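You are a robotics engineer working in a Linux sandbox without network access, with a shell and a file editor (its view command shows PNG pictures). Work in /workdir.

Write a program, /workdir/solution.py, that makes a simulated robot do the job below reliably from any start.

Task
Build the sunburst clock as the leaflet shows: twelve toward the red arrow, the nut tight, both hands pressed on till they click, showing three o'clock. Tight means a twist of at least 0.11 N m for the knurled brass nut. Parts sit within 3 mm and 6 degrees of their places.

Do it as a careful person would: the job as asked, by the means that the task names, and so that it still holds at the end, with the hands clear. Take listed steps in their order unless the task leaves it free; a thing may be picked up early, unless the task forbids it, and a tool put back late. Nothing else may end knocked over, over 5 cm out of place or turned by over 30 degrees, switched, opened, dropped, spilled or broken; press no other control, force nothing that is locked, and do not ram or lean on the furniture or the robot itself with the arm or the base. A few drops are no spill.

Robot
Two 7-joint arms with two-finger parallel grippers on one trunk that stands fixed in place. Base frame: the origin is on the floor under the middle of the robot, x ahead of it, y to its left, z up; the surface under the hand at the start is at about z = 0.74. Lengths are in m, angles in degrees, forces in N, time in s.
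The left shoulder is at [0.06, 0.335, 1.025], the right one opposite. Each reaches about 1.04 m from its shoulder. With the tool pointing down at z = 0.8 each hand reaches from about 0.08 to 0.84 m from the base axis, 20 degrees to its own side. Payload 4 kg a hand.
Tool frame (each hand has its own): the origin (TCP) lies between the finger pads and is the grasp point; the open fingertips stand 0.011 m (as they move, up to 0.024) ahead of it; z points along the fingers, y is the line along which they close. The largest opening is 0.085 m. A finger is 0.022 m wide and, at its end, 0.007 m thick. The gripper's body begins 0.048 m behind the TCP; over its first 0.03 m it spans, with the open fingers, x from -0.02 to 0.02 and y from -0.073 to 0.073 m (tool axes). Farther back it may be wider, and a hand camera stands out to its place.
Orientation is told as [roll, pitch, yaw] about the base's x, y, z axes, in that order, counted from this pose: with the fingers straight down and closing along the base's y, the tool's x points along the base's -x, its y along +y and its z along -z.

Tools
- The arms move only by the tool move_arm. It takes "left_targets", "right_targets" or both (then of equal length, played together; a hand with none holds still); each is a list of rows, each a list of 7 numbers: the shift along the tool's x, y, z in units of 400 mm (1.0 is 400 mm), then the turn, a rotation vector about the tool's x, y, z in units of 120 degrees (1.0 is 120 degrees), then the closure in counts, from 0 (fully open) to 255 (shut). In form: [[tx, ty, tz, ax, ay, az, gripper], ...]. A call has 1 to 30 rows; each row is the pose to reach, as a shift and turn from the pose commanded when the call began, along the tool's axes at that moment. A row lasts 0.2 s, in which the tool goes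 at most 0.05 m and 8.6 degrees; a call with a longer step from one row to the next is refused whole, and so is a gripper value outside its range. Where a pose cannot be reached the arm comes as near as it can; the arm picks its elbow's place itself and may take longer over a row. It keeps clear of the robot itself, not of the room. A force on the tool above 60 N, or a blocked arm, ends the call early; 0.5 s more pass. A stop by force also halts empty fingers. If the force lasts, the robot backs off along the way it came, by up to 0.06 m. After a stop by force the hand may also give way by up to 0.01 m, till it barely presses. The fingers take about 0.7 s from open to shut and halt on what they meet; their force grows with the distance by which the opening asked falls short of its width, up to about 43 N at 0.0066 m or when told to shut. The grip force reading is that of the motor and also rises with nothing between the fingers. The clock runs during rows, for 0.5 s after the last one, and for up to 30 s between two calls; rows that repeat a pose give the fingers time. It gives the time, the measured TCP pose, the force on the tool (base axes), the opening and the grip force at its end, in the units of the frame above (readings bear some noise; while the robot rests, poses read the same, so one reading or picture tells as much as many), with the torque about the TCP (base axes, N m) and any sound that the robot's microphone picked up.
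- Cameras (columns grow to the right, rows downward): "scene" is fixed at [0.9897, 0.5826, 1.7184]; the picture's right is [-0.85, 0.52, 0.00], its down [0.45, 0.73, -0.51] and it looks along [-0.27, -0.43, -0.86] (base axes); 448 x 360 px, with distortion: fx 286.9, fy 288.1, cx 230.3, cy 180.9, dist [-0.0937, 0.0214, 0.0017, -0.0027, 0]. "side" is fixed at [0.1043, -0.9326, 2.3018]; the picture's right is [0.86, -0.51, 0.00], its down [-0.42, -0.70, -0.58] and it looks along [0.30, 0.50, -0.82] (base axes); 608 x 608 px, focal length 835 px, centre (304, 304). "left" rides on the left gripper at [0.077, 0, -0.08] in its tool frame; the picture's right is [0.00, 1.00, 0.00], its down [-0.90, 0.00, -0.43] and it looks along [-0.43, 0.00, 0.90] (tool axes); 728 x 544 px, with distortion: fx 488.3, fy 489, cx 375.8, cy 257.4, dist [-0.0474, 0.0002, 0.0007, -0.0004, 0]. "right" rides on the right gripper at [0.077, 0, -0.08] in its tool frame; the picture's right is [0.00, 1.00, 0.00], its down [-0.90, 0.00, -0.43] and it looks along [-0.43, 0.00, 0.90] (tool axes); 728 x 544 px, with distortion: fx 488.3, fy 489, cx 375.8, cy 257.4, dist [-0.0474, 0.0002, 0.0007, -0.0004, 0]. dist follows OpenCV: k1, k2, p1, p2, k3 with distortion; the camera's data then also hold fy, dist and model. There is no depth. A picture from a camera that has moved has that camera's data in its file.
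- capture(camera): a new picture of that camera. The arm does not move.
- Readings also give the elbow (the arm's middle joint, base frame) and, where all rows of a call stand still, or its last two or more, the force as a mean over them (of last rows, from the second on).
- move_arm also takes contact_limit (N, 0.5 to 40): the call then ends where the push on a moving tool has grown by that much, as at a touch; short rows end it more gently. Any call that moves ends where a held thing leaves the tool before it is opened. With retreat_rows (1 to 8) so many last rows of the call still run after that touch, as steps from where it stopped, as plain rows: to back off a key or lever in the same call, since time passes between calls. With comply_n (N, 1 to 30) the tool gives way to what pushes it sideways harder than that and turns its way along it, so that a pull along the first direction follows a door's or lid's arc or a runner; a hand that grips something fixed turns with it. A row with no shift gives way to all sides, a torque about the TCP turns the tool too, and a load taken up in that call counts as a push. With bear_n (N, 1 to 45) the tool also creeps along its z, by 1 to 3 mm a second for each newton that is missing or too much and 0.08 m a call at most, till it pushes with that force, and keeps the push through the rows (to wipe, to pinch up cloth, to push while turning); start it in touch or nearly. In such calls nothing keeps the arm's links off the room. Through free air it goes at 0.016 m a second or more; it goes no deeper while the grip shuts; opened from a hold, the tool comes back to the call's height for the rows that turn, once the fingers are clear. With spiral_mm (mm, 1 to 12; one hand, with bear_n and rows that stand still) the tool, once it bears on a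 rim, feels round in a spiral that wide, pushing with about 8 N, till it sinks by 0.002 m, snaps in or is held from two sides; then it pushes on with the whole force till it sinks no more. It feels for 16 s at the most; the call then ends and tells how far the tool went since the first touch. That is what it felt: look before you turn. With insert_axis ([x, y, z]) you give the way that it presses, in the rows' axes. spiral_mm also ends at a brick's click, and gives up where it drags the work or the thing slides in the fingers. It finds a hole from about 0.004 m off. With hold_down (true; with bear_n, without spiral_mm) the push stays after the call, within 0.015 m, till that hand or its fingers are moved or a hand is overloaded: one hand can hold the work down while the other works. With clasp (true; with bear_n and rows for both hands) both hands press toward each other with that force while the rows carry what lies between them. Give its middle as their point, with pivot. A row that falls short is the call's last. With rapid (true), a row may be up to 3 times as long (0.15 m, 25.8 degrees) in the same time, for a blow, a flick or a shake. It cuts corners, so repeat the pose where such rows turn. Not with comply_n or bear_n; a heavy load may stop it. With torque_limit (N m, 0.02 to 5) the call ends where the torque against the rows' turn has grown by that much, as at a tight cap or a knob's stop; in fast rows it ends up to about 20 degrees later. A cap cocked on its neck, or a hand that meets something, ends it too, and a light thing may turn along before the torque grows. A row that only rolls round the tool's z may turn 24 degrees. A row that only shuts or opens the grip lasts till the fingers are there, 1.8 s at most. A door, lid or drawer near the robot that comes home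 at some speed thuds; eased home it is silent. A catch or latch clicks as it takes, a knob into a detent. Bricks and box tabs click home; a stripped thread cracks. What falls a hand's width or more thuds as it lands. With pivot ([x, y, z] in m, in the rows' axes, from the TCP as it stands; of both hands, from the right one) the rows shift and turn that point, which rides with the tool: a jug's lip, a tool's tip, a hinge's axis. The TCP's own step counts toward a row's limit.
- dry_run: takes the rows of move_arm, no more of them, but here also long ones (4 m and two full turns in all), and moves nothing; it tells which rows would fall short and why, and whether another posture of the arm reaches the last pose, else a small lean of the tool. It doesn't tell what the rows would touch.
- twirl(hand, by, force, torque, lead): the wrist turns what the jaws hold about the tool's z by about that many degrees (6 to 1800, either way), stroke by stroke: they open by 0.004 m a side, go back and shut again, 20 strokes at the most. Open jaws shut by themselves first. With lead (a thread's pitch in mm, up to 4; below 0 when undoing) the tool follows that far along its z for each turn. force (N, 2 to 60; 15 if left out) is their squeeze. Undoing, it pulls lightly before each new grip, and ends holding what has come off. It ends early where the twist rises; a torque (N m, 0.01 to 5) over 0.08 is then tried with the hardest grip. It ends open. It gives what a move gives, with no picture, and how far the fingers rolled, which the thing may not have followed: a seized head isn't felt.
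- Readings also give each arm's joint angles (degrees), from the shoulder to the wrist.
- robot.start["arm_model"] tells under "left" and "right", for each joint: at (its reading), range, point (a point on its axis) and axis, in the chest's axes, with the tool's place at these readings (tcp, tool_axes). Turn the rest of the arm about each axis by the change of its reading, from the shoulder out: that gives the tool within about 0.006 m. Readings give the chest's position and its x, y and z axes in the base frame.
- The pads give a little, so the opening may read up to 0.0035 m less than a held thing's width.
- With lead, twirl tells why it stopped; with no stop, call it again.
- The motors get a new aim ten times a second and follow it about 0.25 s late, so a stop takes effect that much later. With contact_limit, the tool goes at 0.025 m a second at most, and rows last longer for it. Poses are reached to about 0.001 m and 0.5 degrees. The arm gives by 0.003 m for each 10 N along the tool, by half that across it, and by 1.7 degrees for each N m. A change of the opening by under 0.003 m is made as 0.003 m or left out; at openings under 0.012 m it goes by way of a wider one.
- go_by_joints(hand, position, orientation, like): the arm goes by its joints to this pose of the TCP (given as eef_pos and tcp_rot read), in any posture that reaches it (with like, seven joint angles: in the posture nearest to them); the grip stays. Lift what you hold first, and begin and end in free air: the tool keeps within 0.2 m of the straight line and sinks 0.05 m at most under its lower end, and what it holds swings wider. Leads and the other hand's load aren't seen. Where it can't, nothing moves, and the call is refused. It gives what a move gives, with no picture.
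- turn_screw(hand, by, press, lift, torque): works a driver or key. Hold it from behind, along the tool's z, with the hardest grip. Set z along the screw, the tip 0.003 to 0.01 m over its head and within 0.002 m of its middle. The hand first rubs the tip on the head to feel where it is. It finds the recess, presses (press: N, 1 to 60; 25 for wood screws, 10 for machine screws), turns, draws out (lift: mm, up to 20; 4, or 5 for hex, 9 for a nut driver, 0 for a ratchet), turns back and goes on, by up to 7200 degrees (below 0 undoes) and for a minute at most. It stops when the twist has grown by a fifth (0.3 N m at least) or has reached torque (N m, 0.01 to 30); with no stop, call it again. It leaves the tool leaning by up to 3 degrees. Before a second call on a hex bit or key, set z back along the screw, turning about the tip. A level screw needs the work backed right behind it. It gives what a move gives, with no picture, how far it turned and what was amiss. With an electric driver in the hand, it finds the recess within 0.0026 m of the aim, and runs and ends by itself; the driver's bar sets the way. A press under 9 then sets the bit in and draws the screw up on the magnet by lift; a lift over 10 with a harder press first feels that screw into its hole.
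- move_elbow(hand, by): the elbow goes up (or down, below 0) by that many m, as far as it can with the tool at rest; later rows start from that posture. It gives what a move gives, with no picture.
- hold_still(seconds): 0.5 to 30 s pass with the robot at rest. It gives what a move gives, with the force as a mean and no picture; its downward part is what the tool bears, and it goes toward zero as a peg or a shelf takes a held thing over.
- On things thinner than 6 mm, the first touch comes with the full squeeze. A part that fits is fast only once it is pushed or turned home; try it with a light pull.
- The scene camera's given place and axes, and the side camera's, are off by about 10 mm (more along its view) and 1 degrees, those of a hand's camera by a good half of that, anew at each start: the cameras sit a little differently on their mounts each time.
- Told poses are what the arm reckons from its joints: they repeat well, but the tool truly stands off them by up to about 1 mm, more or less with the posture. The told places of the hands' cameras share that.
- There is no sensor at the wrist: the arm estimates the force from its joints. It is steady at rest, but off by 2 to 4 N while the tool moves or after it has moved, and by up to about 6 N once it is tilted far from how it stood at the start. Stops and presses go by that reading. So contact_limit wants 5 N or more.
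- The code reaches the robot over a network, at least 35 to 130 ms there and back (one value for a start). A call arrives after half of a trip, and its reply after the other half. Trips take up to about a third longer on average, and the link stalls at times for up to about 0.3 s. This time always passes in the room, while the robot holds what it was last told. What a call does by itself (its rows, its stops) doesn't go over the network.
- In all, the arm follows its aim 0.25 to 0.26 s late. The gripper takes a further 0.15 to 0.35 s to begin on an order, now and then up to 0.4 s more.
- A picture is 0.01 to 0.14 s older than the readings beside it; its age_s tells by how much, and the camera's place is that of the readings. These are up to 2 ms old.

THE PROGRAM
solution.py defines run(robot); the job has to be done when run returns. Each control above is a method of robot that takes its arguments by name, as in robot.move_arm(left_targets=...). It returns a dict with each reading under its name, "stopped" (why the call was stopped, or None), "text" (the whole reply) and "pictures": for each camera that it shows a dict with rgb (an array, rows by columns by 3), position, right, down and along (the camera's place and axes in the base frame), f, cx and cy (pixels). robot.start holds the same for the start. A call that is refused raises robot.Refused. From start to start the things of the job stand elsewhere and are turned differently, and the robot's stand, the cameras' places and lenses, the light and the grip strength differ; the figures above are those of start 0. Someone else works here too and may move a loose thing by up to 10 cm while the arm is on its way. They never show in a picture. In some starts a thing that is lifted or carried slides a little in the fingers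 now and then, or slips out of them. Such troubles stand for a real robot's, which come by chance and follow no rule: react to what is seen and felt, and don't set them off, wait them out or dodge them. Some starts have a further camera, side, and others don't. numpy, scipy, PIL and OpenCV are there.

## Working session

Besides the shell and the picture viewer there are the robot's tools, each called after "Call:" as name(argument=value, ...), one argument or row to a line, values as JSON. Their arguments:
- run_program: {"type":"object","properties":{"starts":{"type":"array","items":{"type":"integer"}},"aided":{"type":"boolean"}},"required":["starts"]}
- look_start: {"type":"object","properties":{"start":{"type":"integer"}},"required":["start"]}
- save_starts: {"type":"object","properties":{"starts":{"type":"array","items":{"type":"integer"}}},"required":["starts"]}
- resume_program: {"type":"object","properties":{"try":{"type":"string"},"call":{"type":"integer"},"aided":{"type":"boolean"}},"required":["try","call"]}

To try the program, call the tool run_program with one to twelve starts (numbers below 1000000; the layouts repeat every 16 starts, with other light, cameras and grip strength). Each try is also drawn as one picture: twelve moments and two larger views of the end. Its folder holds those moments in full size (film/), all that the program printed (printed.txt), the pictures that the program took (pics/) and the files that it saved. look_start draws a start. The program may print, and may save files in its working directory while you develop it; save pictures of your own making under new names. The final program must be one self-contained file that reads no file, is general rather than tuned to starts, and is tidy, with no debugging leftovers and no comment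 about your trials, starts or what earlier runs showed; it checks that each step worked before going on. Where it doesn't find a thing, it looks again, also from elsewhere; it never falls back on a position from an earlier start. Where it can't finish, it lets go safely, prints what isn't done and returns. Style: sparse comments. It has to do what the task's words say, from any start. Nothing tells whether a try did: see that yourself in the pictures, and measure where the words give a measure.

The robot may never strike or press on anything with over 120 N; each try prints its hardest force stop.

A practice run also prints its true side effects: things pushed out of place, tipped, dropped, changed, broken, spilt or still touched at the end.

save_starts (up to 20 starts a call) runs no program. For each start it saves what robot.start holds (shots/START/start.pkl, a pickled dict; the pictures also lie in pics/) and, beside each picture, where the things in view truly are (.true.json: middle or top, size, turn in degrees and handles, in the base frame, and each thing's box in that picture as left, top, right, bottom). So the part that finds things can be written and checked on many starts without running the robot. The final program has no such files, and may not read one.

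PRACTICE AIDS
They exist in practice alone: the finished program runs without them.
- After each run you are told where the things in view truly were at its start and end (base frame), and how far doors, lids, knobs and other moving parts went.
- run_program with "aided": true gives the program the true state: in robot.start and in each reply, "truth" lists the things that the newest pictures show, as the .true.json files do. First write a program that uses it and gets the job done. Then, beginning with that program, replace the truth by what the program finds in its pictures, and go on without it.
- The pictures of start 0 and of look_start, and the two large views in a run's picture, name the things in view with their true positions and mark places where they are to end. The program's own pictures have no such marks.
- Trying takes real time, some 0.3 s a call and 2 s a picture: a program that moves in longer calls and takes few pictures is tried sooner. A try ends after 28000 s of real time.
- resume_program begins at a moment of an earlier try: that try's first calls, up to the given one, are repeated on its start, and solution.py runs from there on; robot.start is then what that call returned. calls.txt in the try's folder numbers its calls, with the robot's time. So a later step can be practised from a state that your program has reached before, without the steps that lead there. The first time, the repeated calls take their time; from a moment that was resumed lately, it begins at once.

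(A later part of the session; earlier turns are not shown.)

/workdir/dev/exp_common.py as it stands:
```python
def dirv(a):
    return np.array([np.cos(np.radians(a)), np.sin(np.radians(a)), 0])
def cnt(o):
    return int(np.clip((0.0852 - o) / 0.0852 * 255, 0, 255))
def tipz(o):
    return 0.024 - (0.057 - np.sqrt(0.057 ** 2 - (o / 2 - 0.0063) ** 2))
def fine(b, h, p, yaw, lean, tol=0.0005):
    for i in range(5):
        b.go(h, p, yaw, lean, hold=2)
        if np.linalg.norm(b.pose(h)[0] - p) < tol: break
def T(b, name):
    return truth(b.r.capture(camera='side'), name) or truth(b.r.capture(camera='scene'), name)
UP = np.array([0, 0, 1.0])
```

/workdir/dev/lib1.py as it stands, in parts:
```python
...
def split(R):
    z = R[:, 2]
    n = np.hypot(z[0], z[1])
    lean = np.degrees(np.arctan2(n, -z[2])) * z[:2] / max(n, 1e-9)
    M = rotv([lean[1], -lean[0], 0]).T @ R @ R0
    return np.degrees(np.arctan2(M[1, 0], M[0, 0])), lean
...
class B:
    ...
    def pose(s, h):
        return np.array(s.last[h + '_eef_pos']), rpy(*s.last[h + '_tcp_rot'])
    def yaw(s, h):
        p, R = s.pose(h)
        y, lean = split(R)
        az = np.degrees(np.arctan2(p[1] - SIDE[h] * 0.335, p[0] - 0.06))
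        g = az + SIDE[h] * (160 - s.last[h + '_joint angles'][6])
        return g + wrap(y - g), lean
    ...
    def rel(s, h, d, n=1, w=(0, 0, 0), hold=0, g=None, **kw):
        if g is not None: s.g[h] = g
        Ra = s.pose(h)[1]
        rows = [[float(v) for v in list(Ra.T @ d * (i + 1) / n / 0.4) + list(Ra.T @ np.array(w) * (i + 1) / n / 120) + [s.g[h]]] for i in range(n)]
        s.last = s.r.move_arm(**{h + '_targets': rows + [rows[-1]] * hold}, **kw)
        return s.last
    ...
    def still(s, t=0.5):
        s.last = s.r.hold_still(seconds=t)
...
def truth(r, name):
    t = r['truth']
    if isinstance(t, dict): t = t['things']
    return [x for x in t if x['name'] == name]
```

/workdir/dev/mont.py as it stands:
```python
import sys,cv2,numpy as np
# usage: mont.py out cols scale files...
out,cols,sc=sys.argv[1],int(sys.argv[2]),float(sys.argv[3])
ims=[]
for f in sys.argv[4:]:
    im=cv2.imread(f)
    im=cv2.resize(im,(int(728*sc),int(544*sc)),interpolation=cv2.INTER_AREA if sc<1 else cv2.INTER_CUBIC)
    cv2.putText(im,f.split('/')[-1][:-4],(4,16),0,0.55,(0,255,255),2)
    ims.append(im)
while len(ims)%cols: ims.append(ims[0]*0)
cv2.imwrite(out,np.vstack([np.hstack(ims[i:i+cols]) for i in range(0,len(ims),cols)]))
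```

View /workdir/v/m1.png

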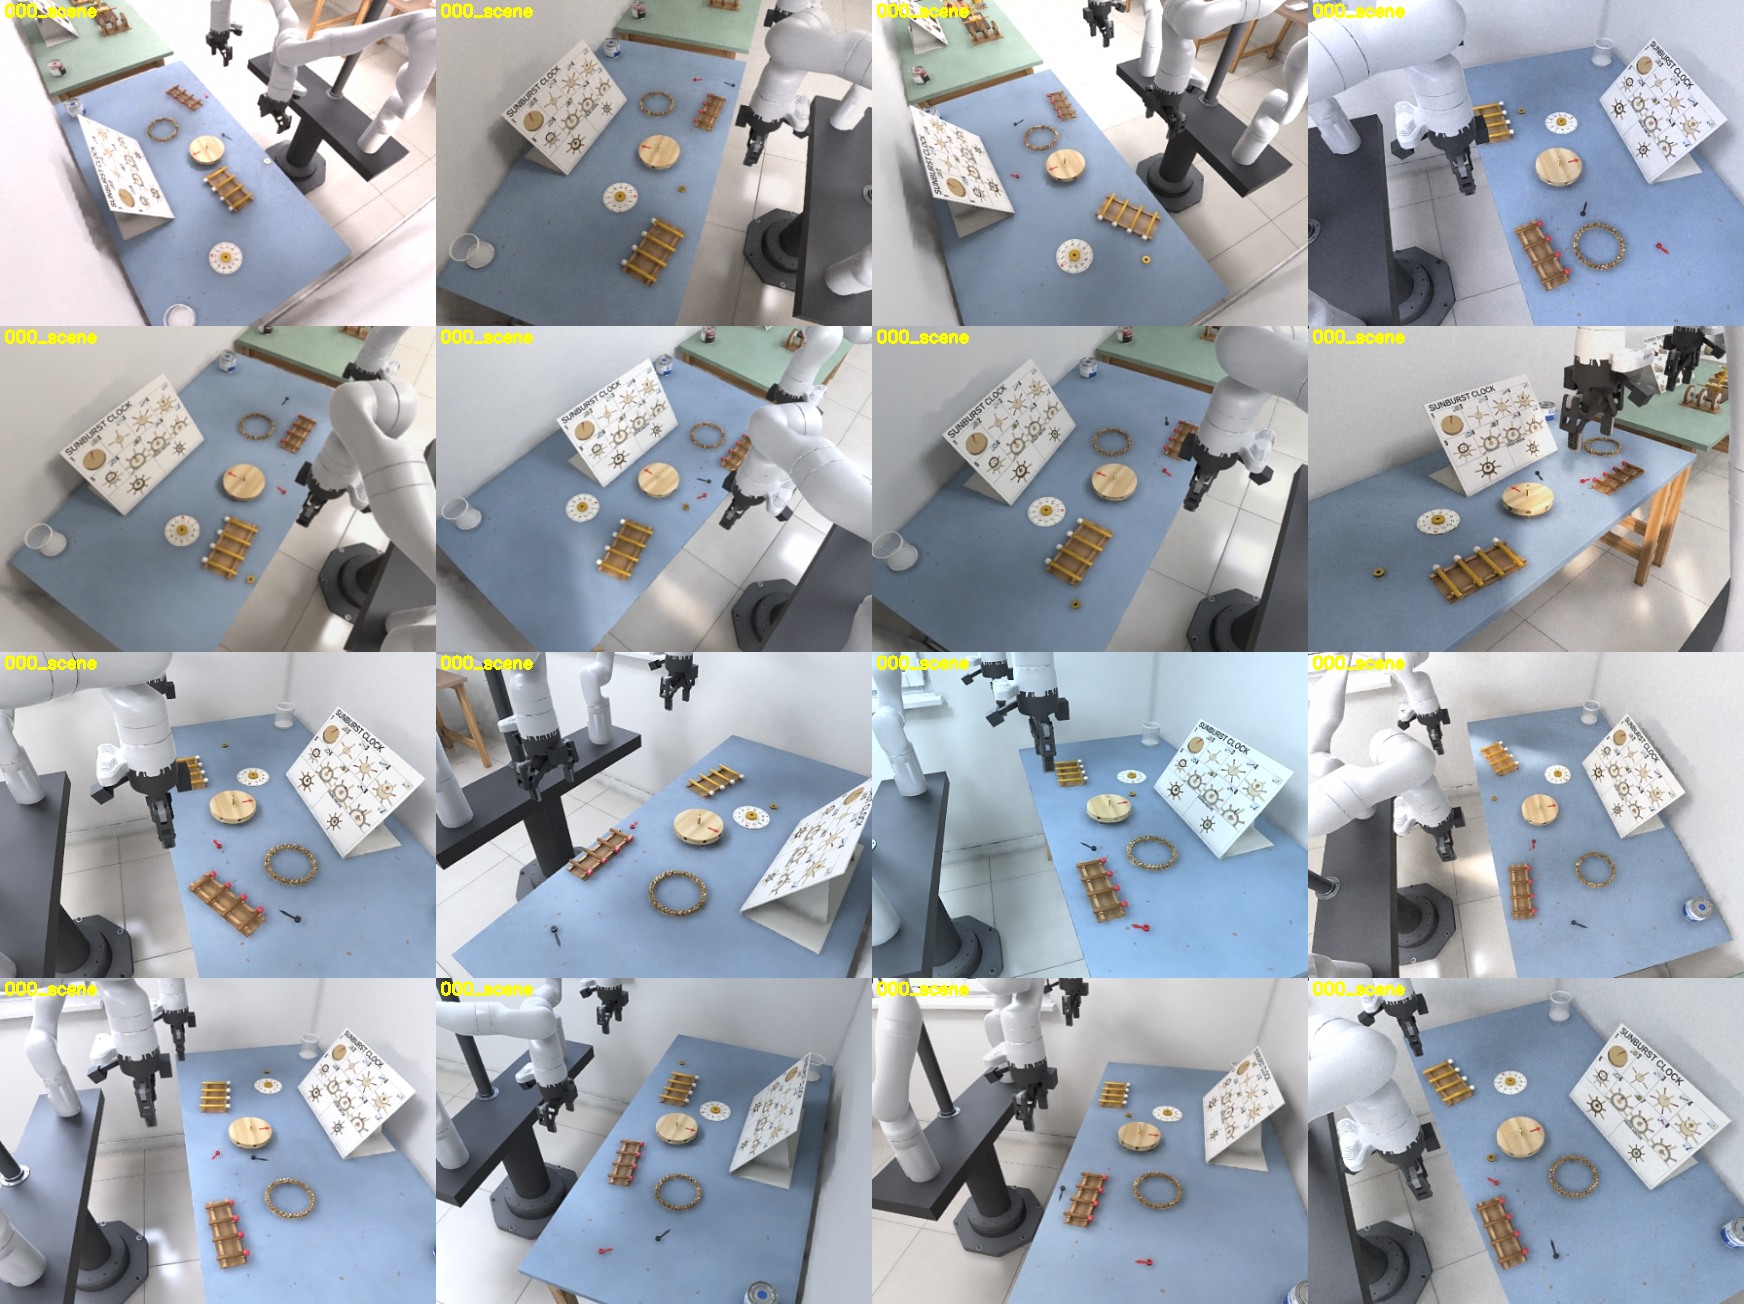

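```bash
cd /workdir && P=runs/004_start0/pics; python3 dev/mont.py v/m2.png 3 0.85 $P/004_left.png $P/013_left.png $P/023_left.png $P/033_left.png $P/040_right.png $P/048_right.png $P/055_right.png $P/062_right.png $P/074_right.png; ls runs/006_start3/pics/*.png runs/015_start3/pics/*.png
```

```text
runs/006_start3/pics/000_left.png
runs/006_start3/pics/000_right.png
runs/006_start3/pics/000_scene.png
runs/006_start3/pics/000_side.png
runs/006_start3/pics/010_left.png
runs/006_start3/pics/012_left.png
runs/006_start3/pics/020_left.png
runs/006_start3/pics/044_left.png
runs/006_start3/pics/049_left.png
runs/006_start3/pics/056_left.png
runs/006_start3/pics/058_left.png
runs/006_start3/pics/064_left.png
runs/006_start3/pics/067_left.png
runs/006_start3/pics/071_left.png
runs/015_start3/pics/082_side.png
runs/015_start3/pics/089_right.png
runs/015_start3/pics/093_right.png
runs/015_start3/pics/100_right.png
runs/015_start3/pics/101_side.png
runs/015_start3/pics/122_side.png
runs/015_start3/pics/123_right.png
runs/015_start3/pics/127_side.png
runs/015_start3/pics/133_right.png
runs/015_start3/pics/138_right.png
runs/015_start3/pics/143_right.png
runs/015_start3/pics/144_side.png
runs/015_start3/pics/165_side.png
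runs/015_start3/pics/166_right.png
runs/015_start3/pics/169_side.png
```

View /workdir/v/m2.png

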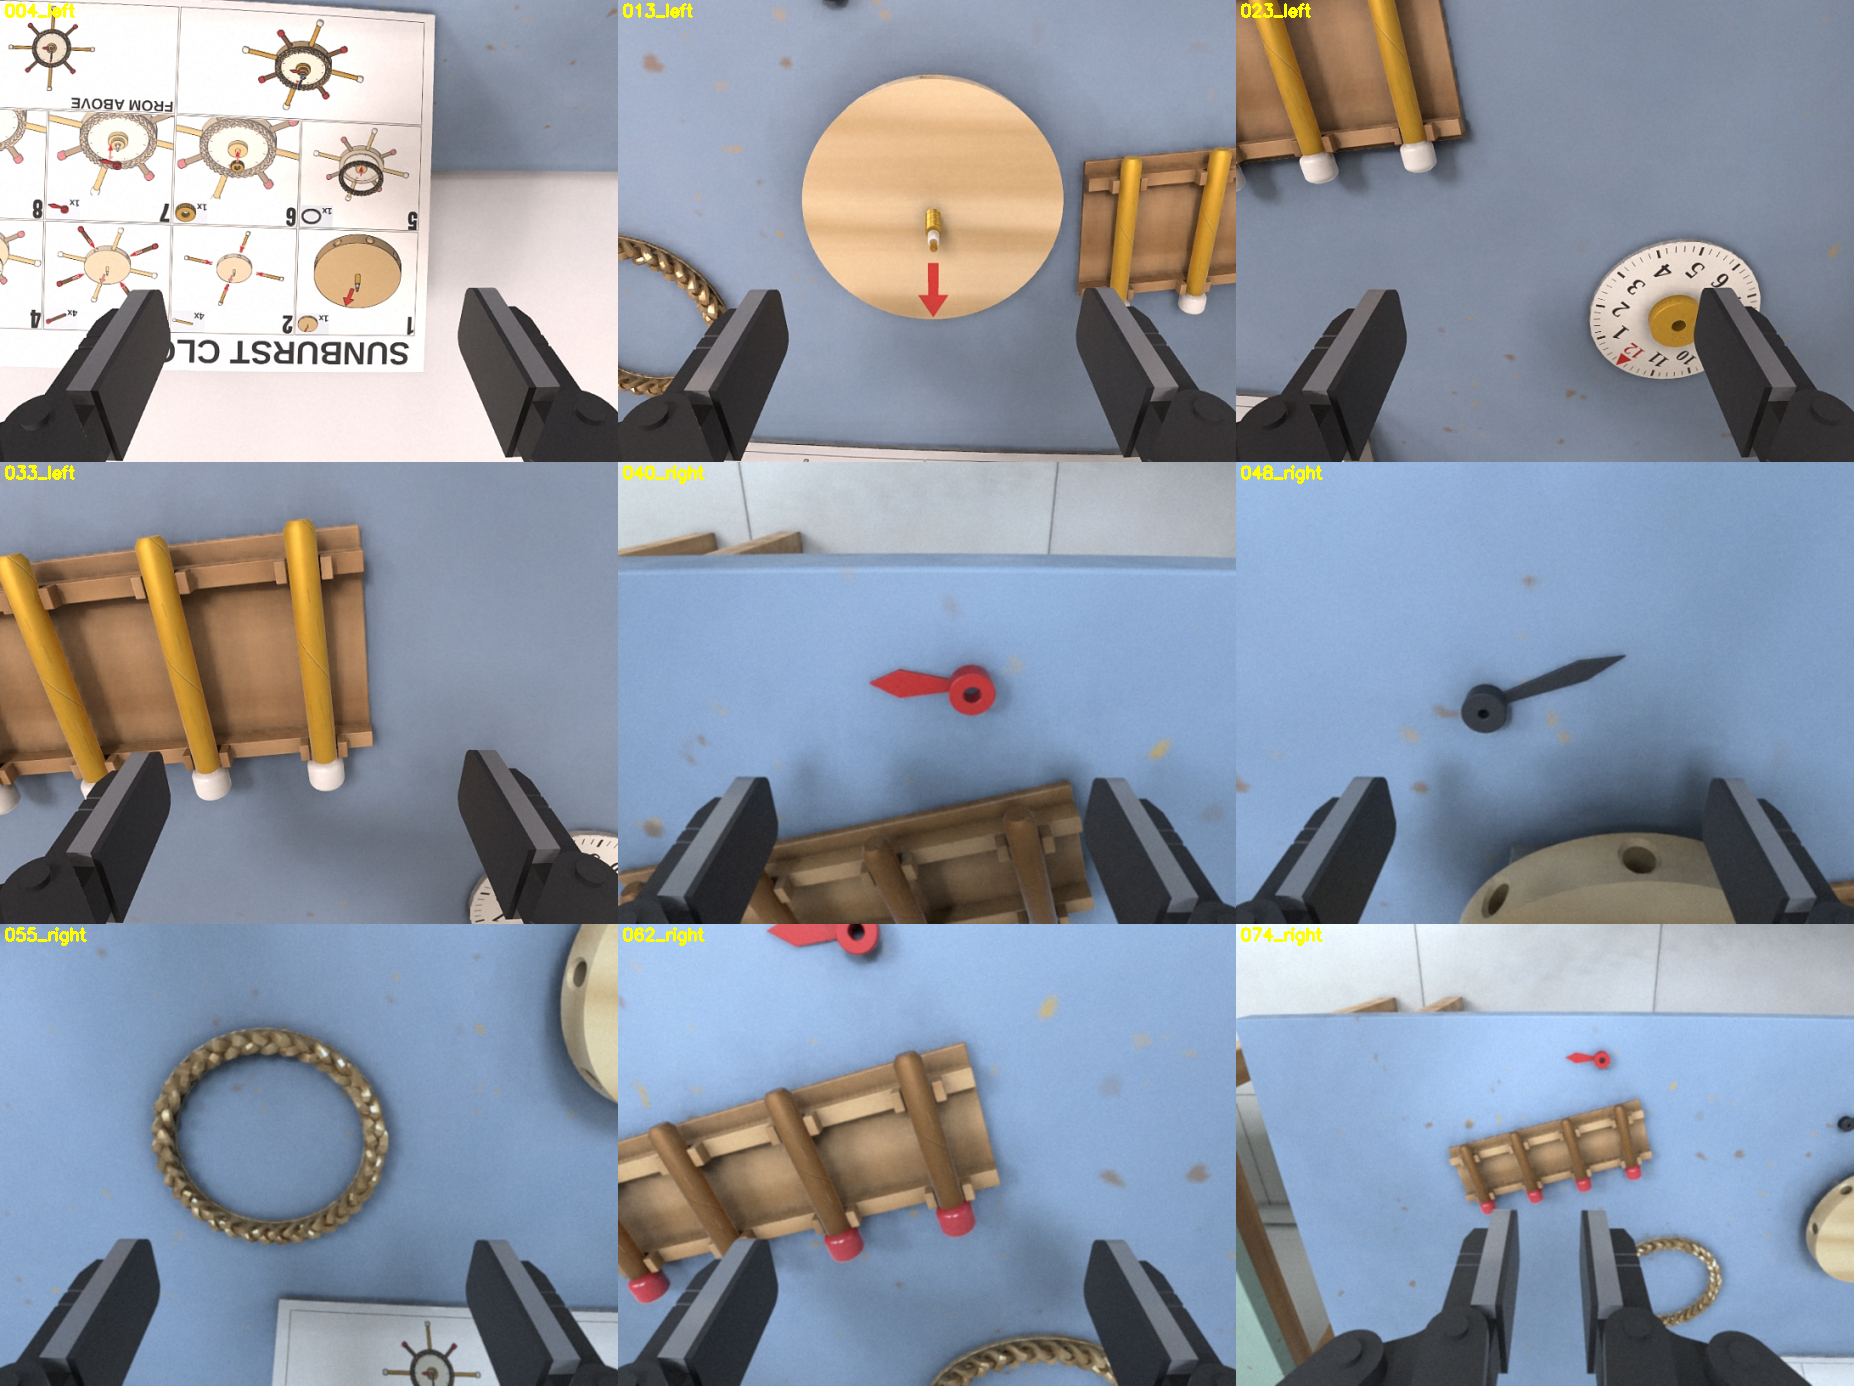

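```bash
cd /workdir && P=runs/006_start3/pics; Q=runs/015_start3/pics; ls runs/011_start3/pics/*left.png runs/011_start3/pics/*right.png; R=runs/011_start3/pics; python3 dev/mont.py v/m3.png 3 0.85 $P/012_left.png $P/020_left.png $P/044_left.png $Q/093_right.png $Q/100_right.png $Q/143_right.png $(ls $R/0[1-9]*left.png $R/0[1-9]*right.png | head -3)
```

```text
runs/011_start3/pics/000_left.png
runs/011_start3/pics/000_right.png
runs/011_start3/pics/012_left.png
runs/011_start3/pics/017_left.png
runs/011_start3/pics/022_left.png
runs/011_start3/pics/031_right.png
runs/011_start3/pics/037_right.png
runs/011_start3/pics/038_left.png
runs/011_start3/pics/043_left.png
runs/011_start3/pics/054_left.png
runs/011_start3/pics/060_left.png
runs/011_start3/pics/062_left.png
runs/011_start3/pics/065_left.png
runs/011_start3/pics/066_left.png
runs/011_start3/pics/067_left.png
runs/011_start3/pics/070_left.png
runs/011_start3/pics/071_left.png
runs/011_start3/pics/072_left.png
runs/011_start3/pics/075_left.png
runs/011_start3/pics/076_left.png
runs/011_start3/pics/077_left.png
```

View /workdir/v/m3.png

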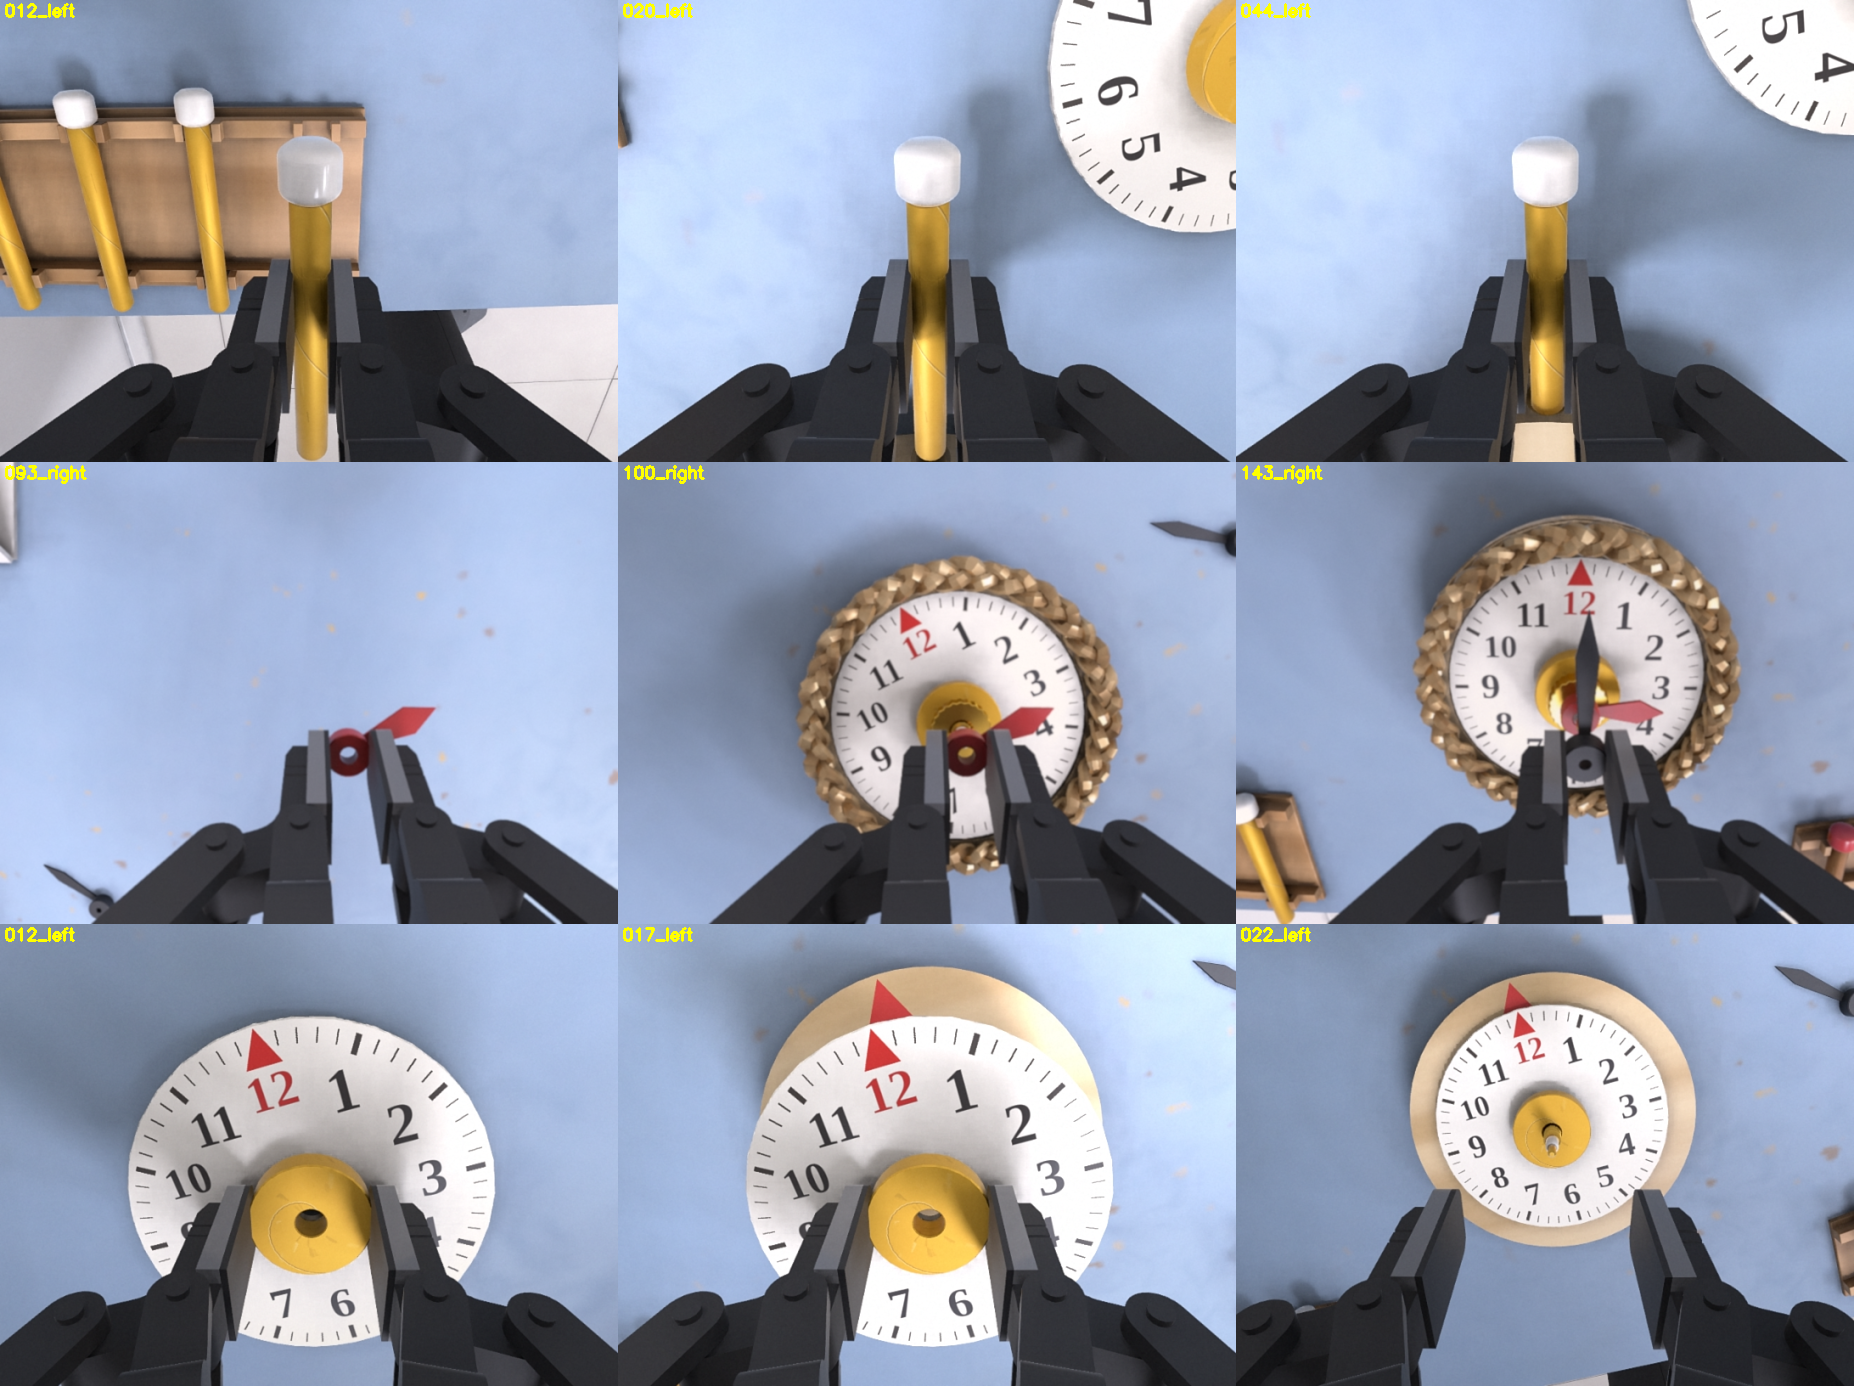

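```bash
cd /workdir && sed -n '64,92p' runs/015_start3/calls.txt | tr '\n' ';'; sed -n '104,126p' runs/015_start3/calls.txt | tr '\n' ';'; cat runs/015_start3/pics/100_right.json | head -c 700
```

```text
64 270.7 s twirl;65 270.7 s capture;66 272.6 s move_arm;67 276.5 s move_arm;68 279.1 s move_arm;69 281.2 s move_arm;70 282.4 s move_arm;71 282.4 s capture;72 283.6 s move_arm;73 285.0 s move_arm;74 286.7 s move_arm;75 286.8 s capture;76 290.1 s move_arm;77 292.0 s move_arm;78 293.2 s move_arm;79 294.3 s move_arm;80 295.6 s move_arm;81 295.6 s capture;82 295.7 s capture;83 297.1 s move_arm;84 298.4 s move_arm;85 299.8 s move_arm;86 301.1 s move_arm;87 302.5 s move_arm;88 303.9 s move_arm;89 305.2 s move_arm;90 306.7 s move_arm;91 308.1 s move_arm;92 309.4 s move_arm;104 323.8 s move_arm;105 325.0 s move_arm;106 325.1 s capture;107 327.8 s move_arm;108 329.2 s move_arm;109 330.4 s move_arm;110 331.5 s move_arm;111 332.7 s move_arm;112 332.8 s capture;113 333.9 s move_arm;114 335.1 s move_arm;115 336.7 s move_arm;116 338.5 s move_arm;117 338.6 s capture;118 341.4 s move_arm;119 343.3 s move_arm;120 344.5 s move_arm;121 344.5 s capture;122 344.6 s capture;123 346.0 s move_arm;124 347.4 s move_arm;125 348.7 s move_arm;126 350.1 s move_arm;{"position": [0.7321, -0.0194, 0.9458], "right": [-0.4379, -0.899, -0.0013], "down": [-0.8898, 0.4332, 0.1437], "along": [-0.1286, 0.064, -0.9896], "f": 488.3, "cx": 375.8, "cy": 257.4, "fy": 489.0, "dist": [-0.0474, 0.0002, 0.0007, -0.0004, 0], "model": "radial", "age_s": 0.09}
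```

```bash
cd /workdir && cat dev/lib1.py dev/exp_common.py > solution.py && cat >> solution.py <<'EOF'
def tr(b, *names):
    r = b.r.capture(camera='side')
    print('   ', [(t['yaw'], t['centre'], t['tilt']) for name in names for t in truth(r, name)])
def extra(l): return [x[:150] for x in l['text'].split('\n') if not x.startswith(('left', 'right', 'chest', 'time'))]
def run(robot):
    b = B(robot)
    h = 'right'
    p0 = b.pose(h)[0]; y, l = b.yaw(h)
    name = 'short red hand' if np.hypot(*l) > 5 else 'long black hand'
    seat = p0 - UP * 0.018
    for d in [(1, 0), (0, 1), (-1.5, 0), (0, -1.5), (2, 0), (0, 2), (-2.5, 0), (0, 3)]:
        o = np.array([d[0], d[1], 0]) / 1000
        fine(b, h, p0 + o, y, l, 0.0004)
        a = b.pose(h)[0] - p0
        b.rel(h, -UP * 0.02, n=10, contact_limit=5)
        print(d, (a * 1000).round(1), ((b.pose(h)[0] - seat) * 1000).round(1), b.last[h + '_contact_force'], bool(b.last['stopped']))
        if d != (0, 3): b.rel(h, UP * 0.018, n=2)
    tr(b, name, 'clock hub')
    R = b.pose(h)[1]
    t0 = b.last['time_s']
    b.rel(h, np.zeros(3), n=3, bear_n=10, spiral_mm=4, insert_axis=[float(v) for v in R.T @ -UP])
    print(b.last['time_s'] - t0, ((b.pose(h)[0] - seat) * 1000).round(1), b.last[h + '_contact_force'], extra(b.last))
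    tr(b, name, 'clock hub')
    t0 = b.last['time_s']
    b.rel(h, np.zeros(3), n=10, bear_n=26, insert_axis=[float(v) for v in R.T @ -UP])
    print(b.last['time_s'] - t0, ((b.pose(h)[0] - seat) * 1000).round(1), b.last[h + '_contact_force'], extra(b.last))
    b.still(); print(b.last[h + '_contact_force'], [k for k in b.last if not k.startswith(('left', 'right'))])
    tr(b, name, 'clock hub')
EOF
```

```text
(no output)
```

Call:
resume_program(
  try="015_start3",
  call=80,
  aided=true,
)

```text
start 3: the program ran to its end; ended at 385 s after 54 calls; force stops 0; side effects: ck dial is still touched; ck bezel is still touched; picture: runs/016_start3/film.png
truly, at the start (base frame, m): long gold ray middle [0.559, 0.358, 0.758], turned -92.0 degrees; long gold ray middle [0.557, 0.306, 0.758], turned -92.0 degrees; long gold ray middle [0.555, 0.254, 0.758], turned -92.0 degrees; long gold ray middle [0.554, 0.202, 0.758], turned -92.0 degrees; short brown ray middle [0.545, -0.177, 0.758], turned -83.0 degrees; short brown ray middle [0.551, -0.229, 0.758], turned -83.0 degrees; short brown ray middle [0.558, -0.28, 0.758], turned -83.0 degrees; short brown ray middle [0.565, -0.332, 0.758], turned -83.0 degrees; clock dial middle [0.785, 0.206, 0.747], turned -74.0 degrees; plaited bezel middle [0.707, -0.281, 0.746], turned -178.0 degrees; knurled brass nut middle [0.669, 0.306, 0.744], turned -82.0 degrees; short red hand middle [0.867, -0.346, 0.744], turned -64.0 degrees; long black hand middle [0.719, -0.155, 0.744], turned -36.0 degrees; ray rest middle [0.552, -0.255, 0.749], turned -83.0 degrees; ray rest middle [0.554, 0.28, 0.749], turned -92.0 degrees; clock hub middle [0.695, 0.0, 0.778], turned -90.0 degrees
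truly, at the end (base frame, m): long gold ray middle [0.559, 0.358, 0.758], turned -92.0 degrees; long gold ray middle [0.557, 0.306, 0.758], turned -92.0 degrees; long gold ray middle [0.555, 0.254, 0.758], turned -92.0 degrees; long gold ray middle [0.554, 0.202, 0.758], turned -92.0 degrees; short brown ray middle [0.545, -0.177, 0.758], turned -83.0 degrees; short brown ray middle [0.551, -0.229, 0.758], turned -83.0 degrees; short brown ray middle [0.558, -0.28, 0.758], turned -83.0 degrees; short brown ray middle [0.565, -0.332, 0.758], turned -83.0 degrees; clock dial middle [0.695, 0.001, 0.784], turned -90.0 degrees; plaited bezel middle [0.695, 0.002, 0.784], turned -178.0 degrees; knurled brass nut middle [0.694, 0.001, 0.795], turned -100.0 degrees; short red hand middle [0.692, -0.013, 0.806], turned -99.0 degrees; long black hand middle [0.719, -0.155, 0.744], turned -36.0 degrees; clock hub middle [0.694, 0.001, 0.778], turned -90.0 degrees; ray rest middle [0.554, 0.28, 0.749], turned -92.0 degrees; ray rest middle [0.552, -0.255, 0.749], turned -83.0 degrees
(1, 0) [0.8 0.  0. ] [ 0.4  0.1 -2.5] [-0.8, -0.3, 2.7] False
(0, 1) [ 0.5  1.1 -0.8] [-0.2  1.5 -2.4] [-0.3, -0.3, 1.3] False
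(-1.5, 0) [-1.3 -0.1  0.1] [-1.7 -0.3 -2.1] [0.9, 1.1, 1.9] False
(0, -1.5) [ 0.1 -1.4  0.3] [-0.6 -1.8 -1.8] [-0.2, 0.5, 2.0] False
(2, 0) [2.1 0.4 0.3] [ 1.6  0.4 -2.3] [0.4, 0.8, 1.2] False
(0, 2) [-0.7  1.9  0.5] [-0.6  1.9 -2.4] [0.7, 1.8, 1.2] False
(-2.5, 0) [-2.5  0.3 -0.8] [-2.3  0.4 -3.2] [0.2, -0.4, 1.3] False
(0, 3) [-0.3  2.9 -0.2] [-0.2  3.1 -2.6] [0.1, 1.2, 2.3] False
    [(-98.0, [0.693, -0.013, 0.807], 33), (-89.0, [0.695, 0.0, 0.778], 0)]
19.100000000000023 [ -4.2   4.3 -33.4] [3.8, -3.6, 9.7] ['the right tool went since the first touch: [-0.005, 0.0005, -0.0009]']
    [(-99.0, [0.692, -0.013, 0.806], 0), (-90.0, [0.694, 0.0, 0.778], 0)]
2.6000000000000227 [ -3.9   4.7 -33.7] [-2.3, -7.0, 26.1] []
[-2.2, -7.0, 26.0] ['stopped', 'text', 'time_s', 'chest position', 'chest axes', 'truth', 'pictures']
    [(-99.0, [0.692, -0.013, 0.806], 0), (-90.0, [0.694, 0.001, 0.778], 0)]
```

Call:
resume_program(
  try="015_start3",
  call=120,
  aided=true,
)

```text
start 3: the program ran to its end; ended at 435 s after 55 calls; force stops 0; side effects: ck dial is still touched; picture: runs/017_start3/film.png
truly, at the start (base frame, m): long gold ray middle [0.559, 0.358, 0.758], turned -92.0 degrees; long gold ray middle [0.557, 0.306, 0.758], turned -92.0 degrees; long gold ray middle [0.555, 0.254, 0.758], turned -92.0 degrees; long gold ray middle [0.554, 0.202, 0.758], turned -92.0 degrees; short brown ray middle [0.545, -0.177, 0.758], turned -83.0 degrees; short brown ray middle [0.551, -0.229, 0.758], turned -83.0 degrees; short brown ray middle [0.558, -0.28, 0.758], turned -83.0 degrees; short brown ray middle [0.565, -0.332, 0.758], turned -83.0 degrees; clock dial middle [0.785, 0.206, 0.747], turned -74.0 degrees; plaited bezel middle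 [0.707, -0.281, 0.746], turned -178.0 degrees; knurled brass nut middle [0.669, 0.306, 0.744], turned -82.0 degrees; short red hand middle [0.867, -0.346, 0.744], turned -64.0 degrees; long black hand middle [0.719, -0.155, 0.744], turned -36.0 degrees; ray rest middle [0.552, -0.255, 0.749], turned -83.0 degrees; ray rest middle [0.554, 0.28, 0.749], turned -92.0 degrees; clock hub middle [0.695, 0.0, 0.778], turned -90.0 degrees
truly, at the end (base frame, m): long gold ray middle [0.559, 0.358, 0.758], turned -92.0 degrees; long gold ray middle [0.557, 0.306, 0.758], turned -92.0 degrees; long gold ray middle [0.555, 0.254, 0.758], turned -92.0 degrees; long gold ray middle [0.554, 0.202, 0.758], turned -92.0 degrees; short brown ray middle [0.545, -0.177, 0.758], turned -83.0 degrees; short brown ray middle [0.551, -0.229, 0.758], turned -83.0 degrees; short brown ray middle [0.558, -0.28, 0.758], turned -83.0 degrees; short brown ray middle [0.565, -0.332, 0.758], turned -83.0 degrees; clock dial middle [0.695, 0.0, 0.784], turned -90.0 degrees; plaited bezel middle [0.696, 0.001, 0.784], turned -179.0 degrees; knurled brass nut middle [0.694, 0.0, 0.795], turned -100.0 degrees; short red hand middle [0.694, -0.013, 0.805], turned -91.0 degrees; long black hand middle [0.714, 0.0, 0.803], turned -93.0 degrees; clock hub middle [0.694, 0.0, 0.778], turned -90.0 degrees; ray rest middle [0.554, 0.28, 0.749], turned -92.0 degrees; ray rest middle [0.552, -0.255, 0.749], turned -83.0 degrees
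(1, 0) [ 1.  -0.5 -0.1] [ 0.6  0.  -2.2] [1.0, -0.1, 1.3] False
(0, 1) [-0.5  0.8 -0.5] [-0.3  0.5 -2.8] [1.0, 1.0, 2.2] False
(-1.5, 0) [-1.5  0.   0.2] [-1.7 -0.2 -1.6] [0.7, 0.0, 2.3] False
(0, -1.5) [-0.4 -1.4  0.2] [-0.4 -1.5 -2.4] [1.4, -0.2, 1.7] False
(2, 0) [1.4 0.3 0. ] [ 1.9 -0.4 -2.2] [0.4, 0.7, 1.7] False
(0, 2) [ 0.2  1.4 -0.4] [ 0.4  1.5 -2.4] [1.2, 0.2, 0.7] False
(-2.5, 0) [-2.5  0.1  0.1] [-2.5 -0.2 -2.2] [1.5, 0.2, 1.9] False
(0, 3) [ 1.   3.  -0.1] [ 0.5  2.5 -2.8] [2.1, 0.6, 1.5] False
    [(-91.0, [0.715, 0.0, 0.804], 40), (-90.0, [0.696, 0.0, 0.778], 0)]
19.5 [ -0.1  -0.6 -42.3] [5.0, 1.2, 9.0] ['the right tool went since the first touch: [-0.0014, -0.0043, -0.0018]']
    [(-93.0, [0.714, 0.0, 0.803], 41), (-90.0, [0.694, 0.0, 0.778], 0)]
2.6000000000000227 [  0.   -0.2 -42.5] [-1.0, -1.1, 25.9] []
[-0.9, -1.1, 25.9] ['stopped', 'text', 'time_s', 'chest position', 'chest axes', 'truth', 'pictures']
    [(-93.0, [0.714, 0.0, 0.803], 41), (-90.0, [0.694, 0.0, 0.778], 0)]
```

```bash
cd /workdir && sed -i "s/    h = 'right'/    h = 'right'; b.g[h] = 255/" solution.py
```

```text
(no output)
```

Call:
resume_program(
  try="015_start3",
  call=80,
  aided=true,
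)

```text
start 3: the program ran to its end; ended at 367 s after 55 calls; force stops 0; side effects: ck hour is still touched; picture: runs/018_start3/film.png
truly, at the start (base frame, m): long gold ray middle [0.559, 0.358, 0.758], turned -92.0 degrees; long gold ray middle [0.557, 0.306, 0.758], turned -92.0 degrees; long gold ray middle [0.555, 0.254, 0.758], turned -92.0 degrees; long gold ray middle [0.554, 0.202, 0.758], turned -92.0 degrees; short brown ray middle [0.545, -0.177, 0.758], turned -83.0 degrees; short brown ray middle [0.551, -0.229, 0.758], turned -83.0 degrees; short brown ray middle [0.558, -0.28, 0.758], turned -83.0 degrees; short brown ray middle [0.565, -0.332, 0.758], turned -83.0 degrees; clock dial middle [0.785, 0.206, 0.747], turned -74.0 degrees; plaited bezel middle [0.707, -0.281, 0.746], turned -178.0 degrees; knurled brass nut middle [0.669, 0.306, 0.744], turned -82.0 degrees; short red hand middle [0.867, -0.346, 0.744], turned -64.0 degrees; long black hand middle [0.719, -0.155, 0.744], turned -36.0 degrees; ray rest middle [0.552, -0.255, 0.749], turned -83.0 degrees; ray rest middle [0.554, 0.28, 0.749], turned -92.0 degrees; clock hub middle [0.695, 0.0, 0.778], turned -90.0 degrees
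truly, at the end (base frame, m): long gold ray middle [0.559, 0.358, 0.758], turned -92.0 degrees; long gold ray middle [0.557, 0.306, 0.758], turned -92.0 degrees; long gold ray middle [0.555, 0.254, 0.758], turned -92.0 degrees; long gold ray middle [0.554, 0.202, 0.758], turned -92.0 degrees; short brown ray middle [0.545, -0.177, 0.758], turned -83.0 degrees; short brown ray middle [0.551, -0.229, 0.758], turned -83.0 degrees; short brown ray middle [0.558, -0.28, 0.758], turned -83.0 degrees; short brown ray middle [0.565, -0.332, 0.758], turned -83.0 degrees; clock dial middle [0.696, 0.0, 0.784], turned -91.0 degrees; plaited bezel middle [0.695, 0.0, 0.784], turned -178.0 degrees; knurled brass nut middle [0.696, 0.0, 0.795], turned -100.0 degrees; short red hand middle [0.695, -0.014, 0.805], turned -93.0 degrees; long black hand middle [0.719, -0.155, 0.744], turned -36.0 degrees; clock hub middle [0.696, 0.0, 0.778], turned -90.0 degrees; ray rest middle [0.554, 0.28, 0.749], turned -92.0 degrees; ray rest middle [0.552, -0.255, 0.749], turned -83.0 degrees
(1, 0) [ 1.2  0.4 -0.2] [ 1.2  0.1 12.5] [-0.3, -1.1, 2.1] True
(0, 1) [ 0.   1.4 -0.2] [ 0.4  1.6 14. ] [-0.9, 0.5, 1.4] True
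(-1.5, 0) [-1.7 -0.4 -0.4] [-2.  -0.7  7.3] [1.7, -0.1, 0.7] True
(0, -1.5) [ 0.  -1.3 -0.3] [-0.1 -1.1  1. ] [-0.4, 0.0, 3.1] True
(2, 0) [ 2.  -0.1 -0.1] [ 1.4 -0.3 14.1] [0.7, 0.4, 1.0] True
(0, 2) [ 0.3  2.  -0.2] [ 0.7  2.  15.1] [-0.1, 0.6, 2.6] True
(-2.5, 0) [-2.4  0.   0.2] [-1.6 -1.   6.1] [1.6, 1.8, 1.6] True
(0, 3) [ 0.4  3.2 -0.1] [ 0.6  3.3 15.1] [1.1, -0.5, 2.6] True
    [(-92.0, [0.695, -0.01, 0.82], 1), (-90.0, [0.694, 0.0, 0.778], 0)]
5.400000000000034 [-0.2 -1.3  0.8] [-0.1, 2.2, 4.0] ['the right tool went since the first touch: [-0.0013, -0.0047, -0.0143]', 'stopped in row 3 (right hand): it sank and bears again, or is held from two sides; the commanded pose is now the measured one']
    [(-92.0, [0.694, -0.015, 0.806], 0), (-90.0, [0.694, -0.001, 0.778], 0)]
2.599999999999966 [ 0.5 -0.4 -0.8] [-9.1, -1.9, 26.6] ['heard: snap']
[-8.9, -1.7, 26.5] ['stopped', 'text', 'time_s', 'chest position', 'chest axes', 'truth', 'pictures']
    [(-93.0, [0.695, -0.014, 0.805], 0), (-90.0, [0.696, 0.0, 0.778], 0)]
```

Call:
resume_program(
  try="015_start3",
  call=120,
  aided=true,
)

```text
start 3: the program ran to its end; ended at 413 s after 49 calls; force stops 0; side effects: ck minute is still touched; picture: runs/019_start3/film.png
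truly, at the start (base frame, m): long gold ray middle [0.559, 0.358, 0.758], turned -92.0 degrees; long gold ray middle [0.557, 0.306, 0.758], turned -92.0 degrees; long gold ray middle [0.555, 0.254, 0.758], turned -92.0 degrees; long gold ray middle [0.554, 0.202, 0.758], turned -92.0 degrees; short brown ray middle [0.545, -0.177, 0.758], turned -83.0 degrees; short brown ray middle [0.551, -0.229, 0.758], turned -83.0 degrees; short brown ray middle [0.558, -0.28, 0.758], turned -83.0 degrees; short brown ray middle [0.565, -0.332, 0.758], turned -83.0 degrees; clock dial middle [0.785, 0.206, 0.747], turned -74.0 degrees; plaited bezel middle [0.707, -0.281, 0.746], turned -178.0 degrees; knurled brass nut middle [0.669, 0.306, 0.744], turned -82.0 degrees; short red hand middle [0.867, -0.346, 0.744], turned -64.0 degrees; long black hand middle [0.719, -0.155, 0.744], turned -36.0 degrees; ray rest middle [0.552, -0.255, 0.749], turned -83.0 degrees; ray rest middle [0.554, 0.28, 0.749], turned -92.0 degrees; clock hub middle [0.695, 0.0, 0.778], turned -90.0 degrees
truly, at the end (base frame, m): long gold ray middle [0.559, 0.358, 0.758], turned -92.0 degrees; long gold ray middle [0.557, 0.306, 0.758], turned -92.0 degrees; long gold ray middle [0.555, 0.254, 0.758], turned -92.0 degrees; long gold ray middle [0.554, 0.202, 0.758], turned -92.0 degrees; short brown ray middle [0.545, -0.177, 0.758], turned -83.0 degrees; short brown ray middle [0.551, -0.229, 0.758], turned -83.0 degrees; short brown ray middle [0.558, -0.28, 0.758], turned -83.0 degrees; short brown ray middle [0.565, -0.332, 0.758], turned -83.0 degrees; clock dial middle [0.696, 0.0, 0.784], turned -91.0 degrees; plaited bezel middle [0.695, 0.0, 0.784], turned -178.0 degrees; knurled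 brass nut middle [0.695, 0.0, 0.795], turned -100.0 degrees; short red hand middle [0.695, -0.013, 0.805], turned -92.0 degrees; long black hand middle [0.717, 0.0, 0.813], turned -90.0 degrees; clock hub middle [0.695, 0.0, 0.778], turned -90.0 degrees; ray rest middle [0.554, 0.28, 0.749], turned -92.0 degrees; ray rest middle [0.552, -0.255, 0.749], turned -83.0 degrees
(1, 0) [-0.1 -0.7 -0.3] [ 0.9 -0.3  1.5] [0.9, 0.8, 3.3] True
(0, 1) [-0.1  1.   0.3] [0.4 0.  1.3] [1.3, -1.2, 5.3] False
(-1.5, 0) [-1.3  0.1  0.3] [-0.5 -0.1  1.4] [0.9, 0.9, 2.2] True
(0, -1.5) [-0.1 -1.4  0. ] [-0.1 -0.6  1.4] [1.3, 0.5, 2.3] True
(2, 0) [ 2.1 -0.2  0.1] [ 2.3 -0.5  7.2] [2.0, 0.5, 0.5] True
(0, 2) [-0.5  1.9 -0.1] [-0.7  1.7  7.1] [0.9, 0.4, 1.6] True
(-2.5, 0) [-2.3 -1.1 -0.5] [-2.1 -0.6  7.2] [0.0, -0.4, 1.6] True
(0, 3) [-0.1  2.8  0.2] [0.2 2.7 7.2] [0.4, 1.2, 1.1] True
    [(-91.0, [0.716, 0.003, 0.82], 1), (-90.0, [0.694, 0.0, 0.778], 0)]
5.199999999999989 [-0.3 -1.   1.4] [0.8, -0.1, 1.6] ['the right tool went since the first touch: [-0.0004, -0.0038, -0.0057]', 'stopped in row 3 (right hand): it sank and bears again, or is held from two sides; the commanded pose is now the measured one']
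    [(-90.0, [0.715, -0.001, 0.814], 1), (-90.0, [0.694, -0.001, 0.778], 0)]
2.6000000000000227 [ 0.6 -0.5  0. ] [-7.9, -5.2, 25.8] ['heard: snap']
[-7.5, -4.9, 25.7] ['stopped', 'text', 'time_s', 'chest position', 'chest axes', 'truth', 'pictures']
    [(-90.0, [0.717, 0.0, 0.813], 0), (-90.0, [0.695, 0.0, 0.778], 0)]
```

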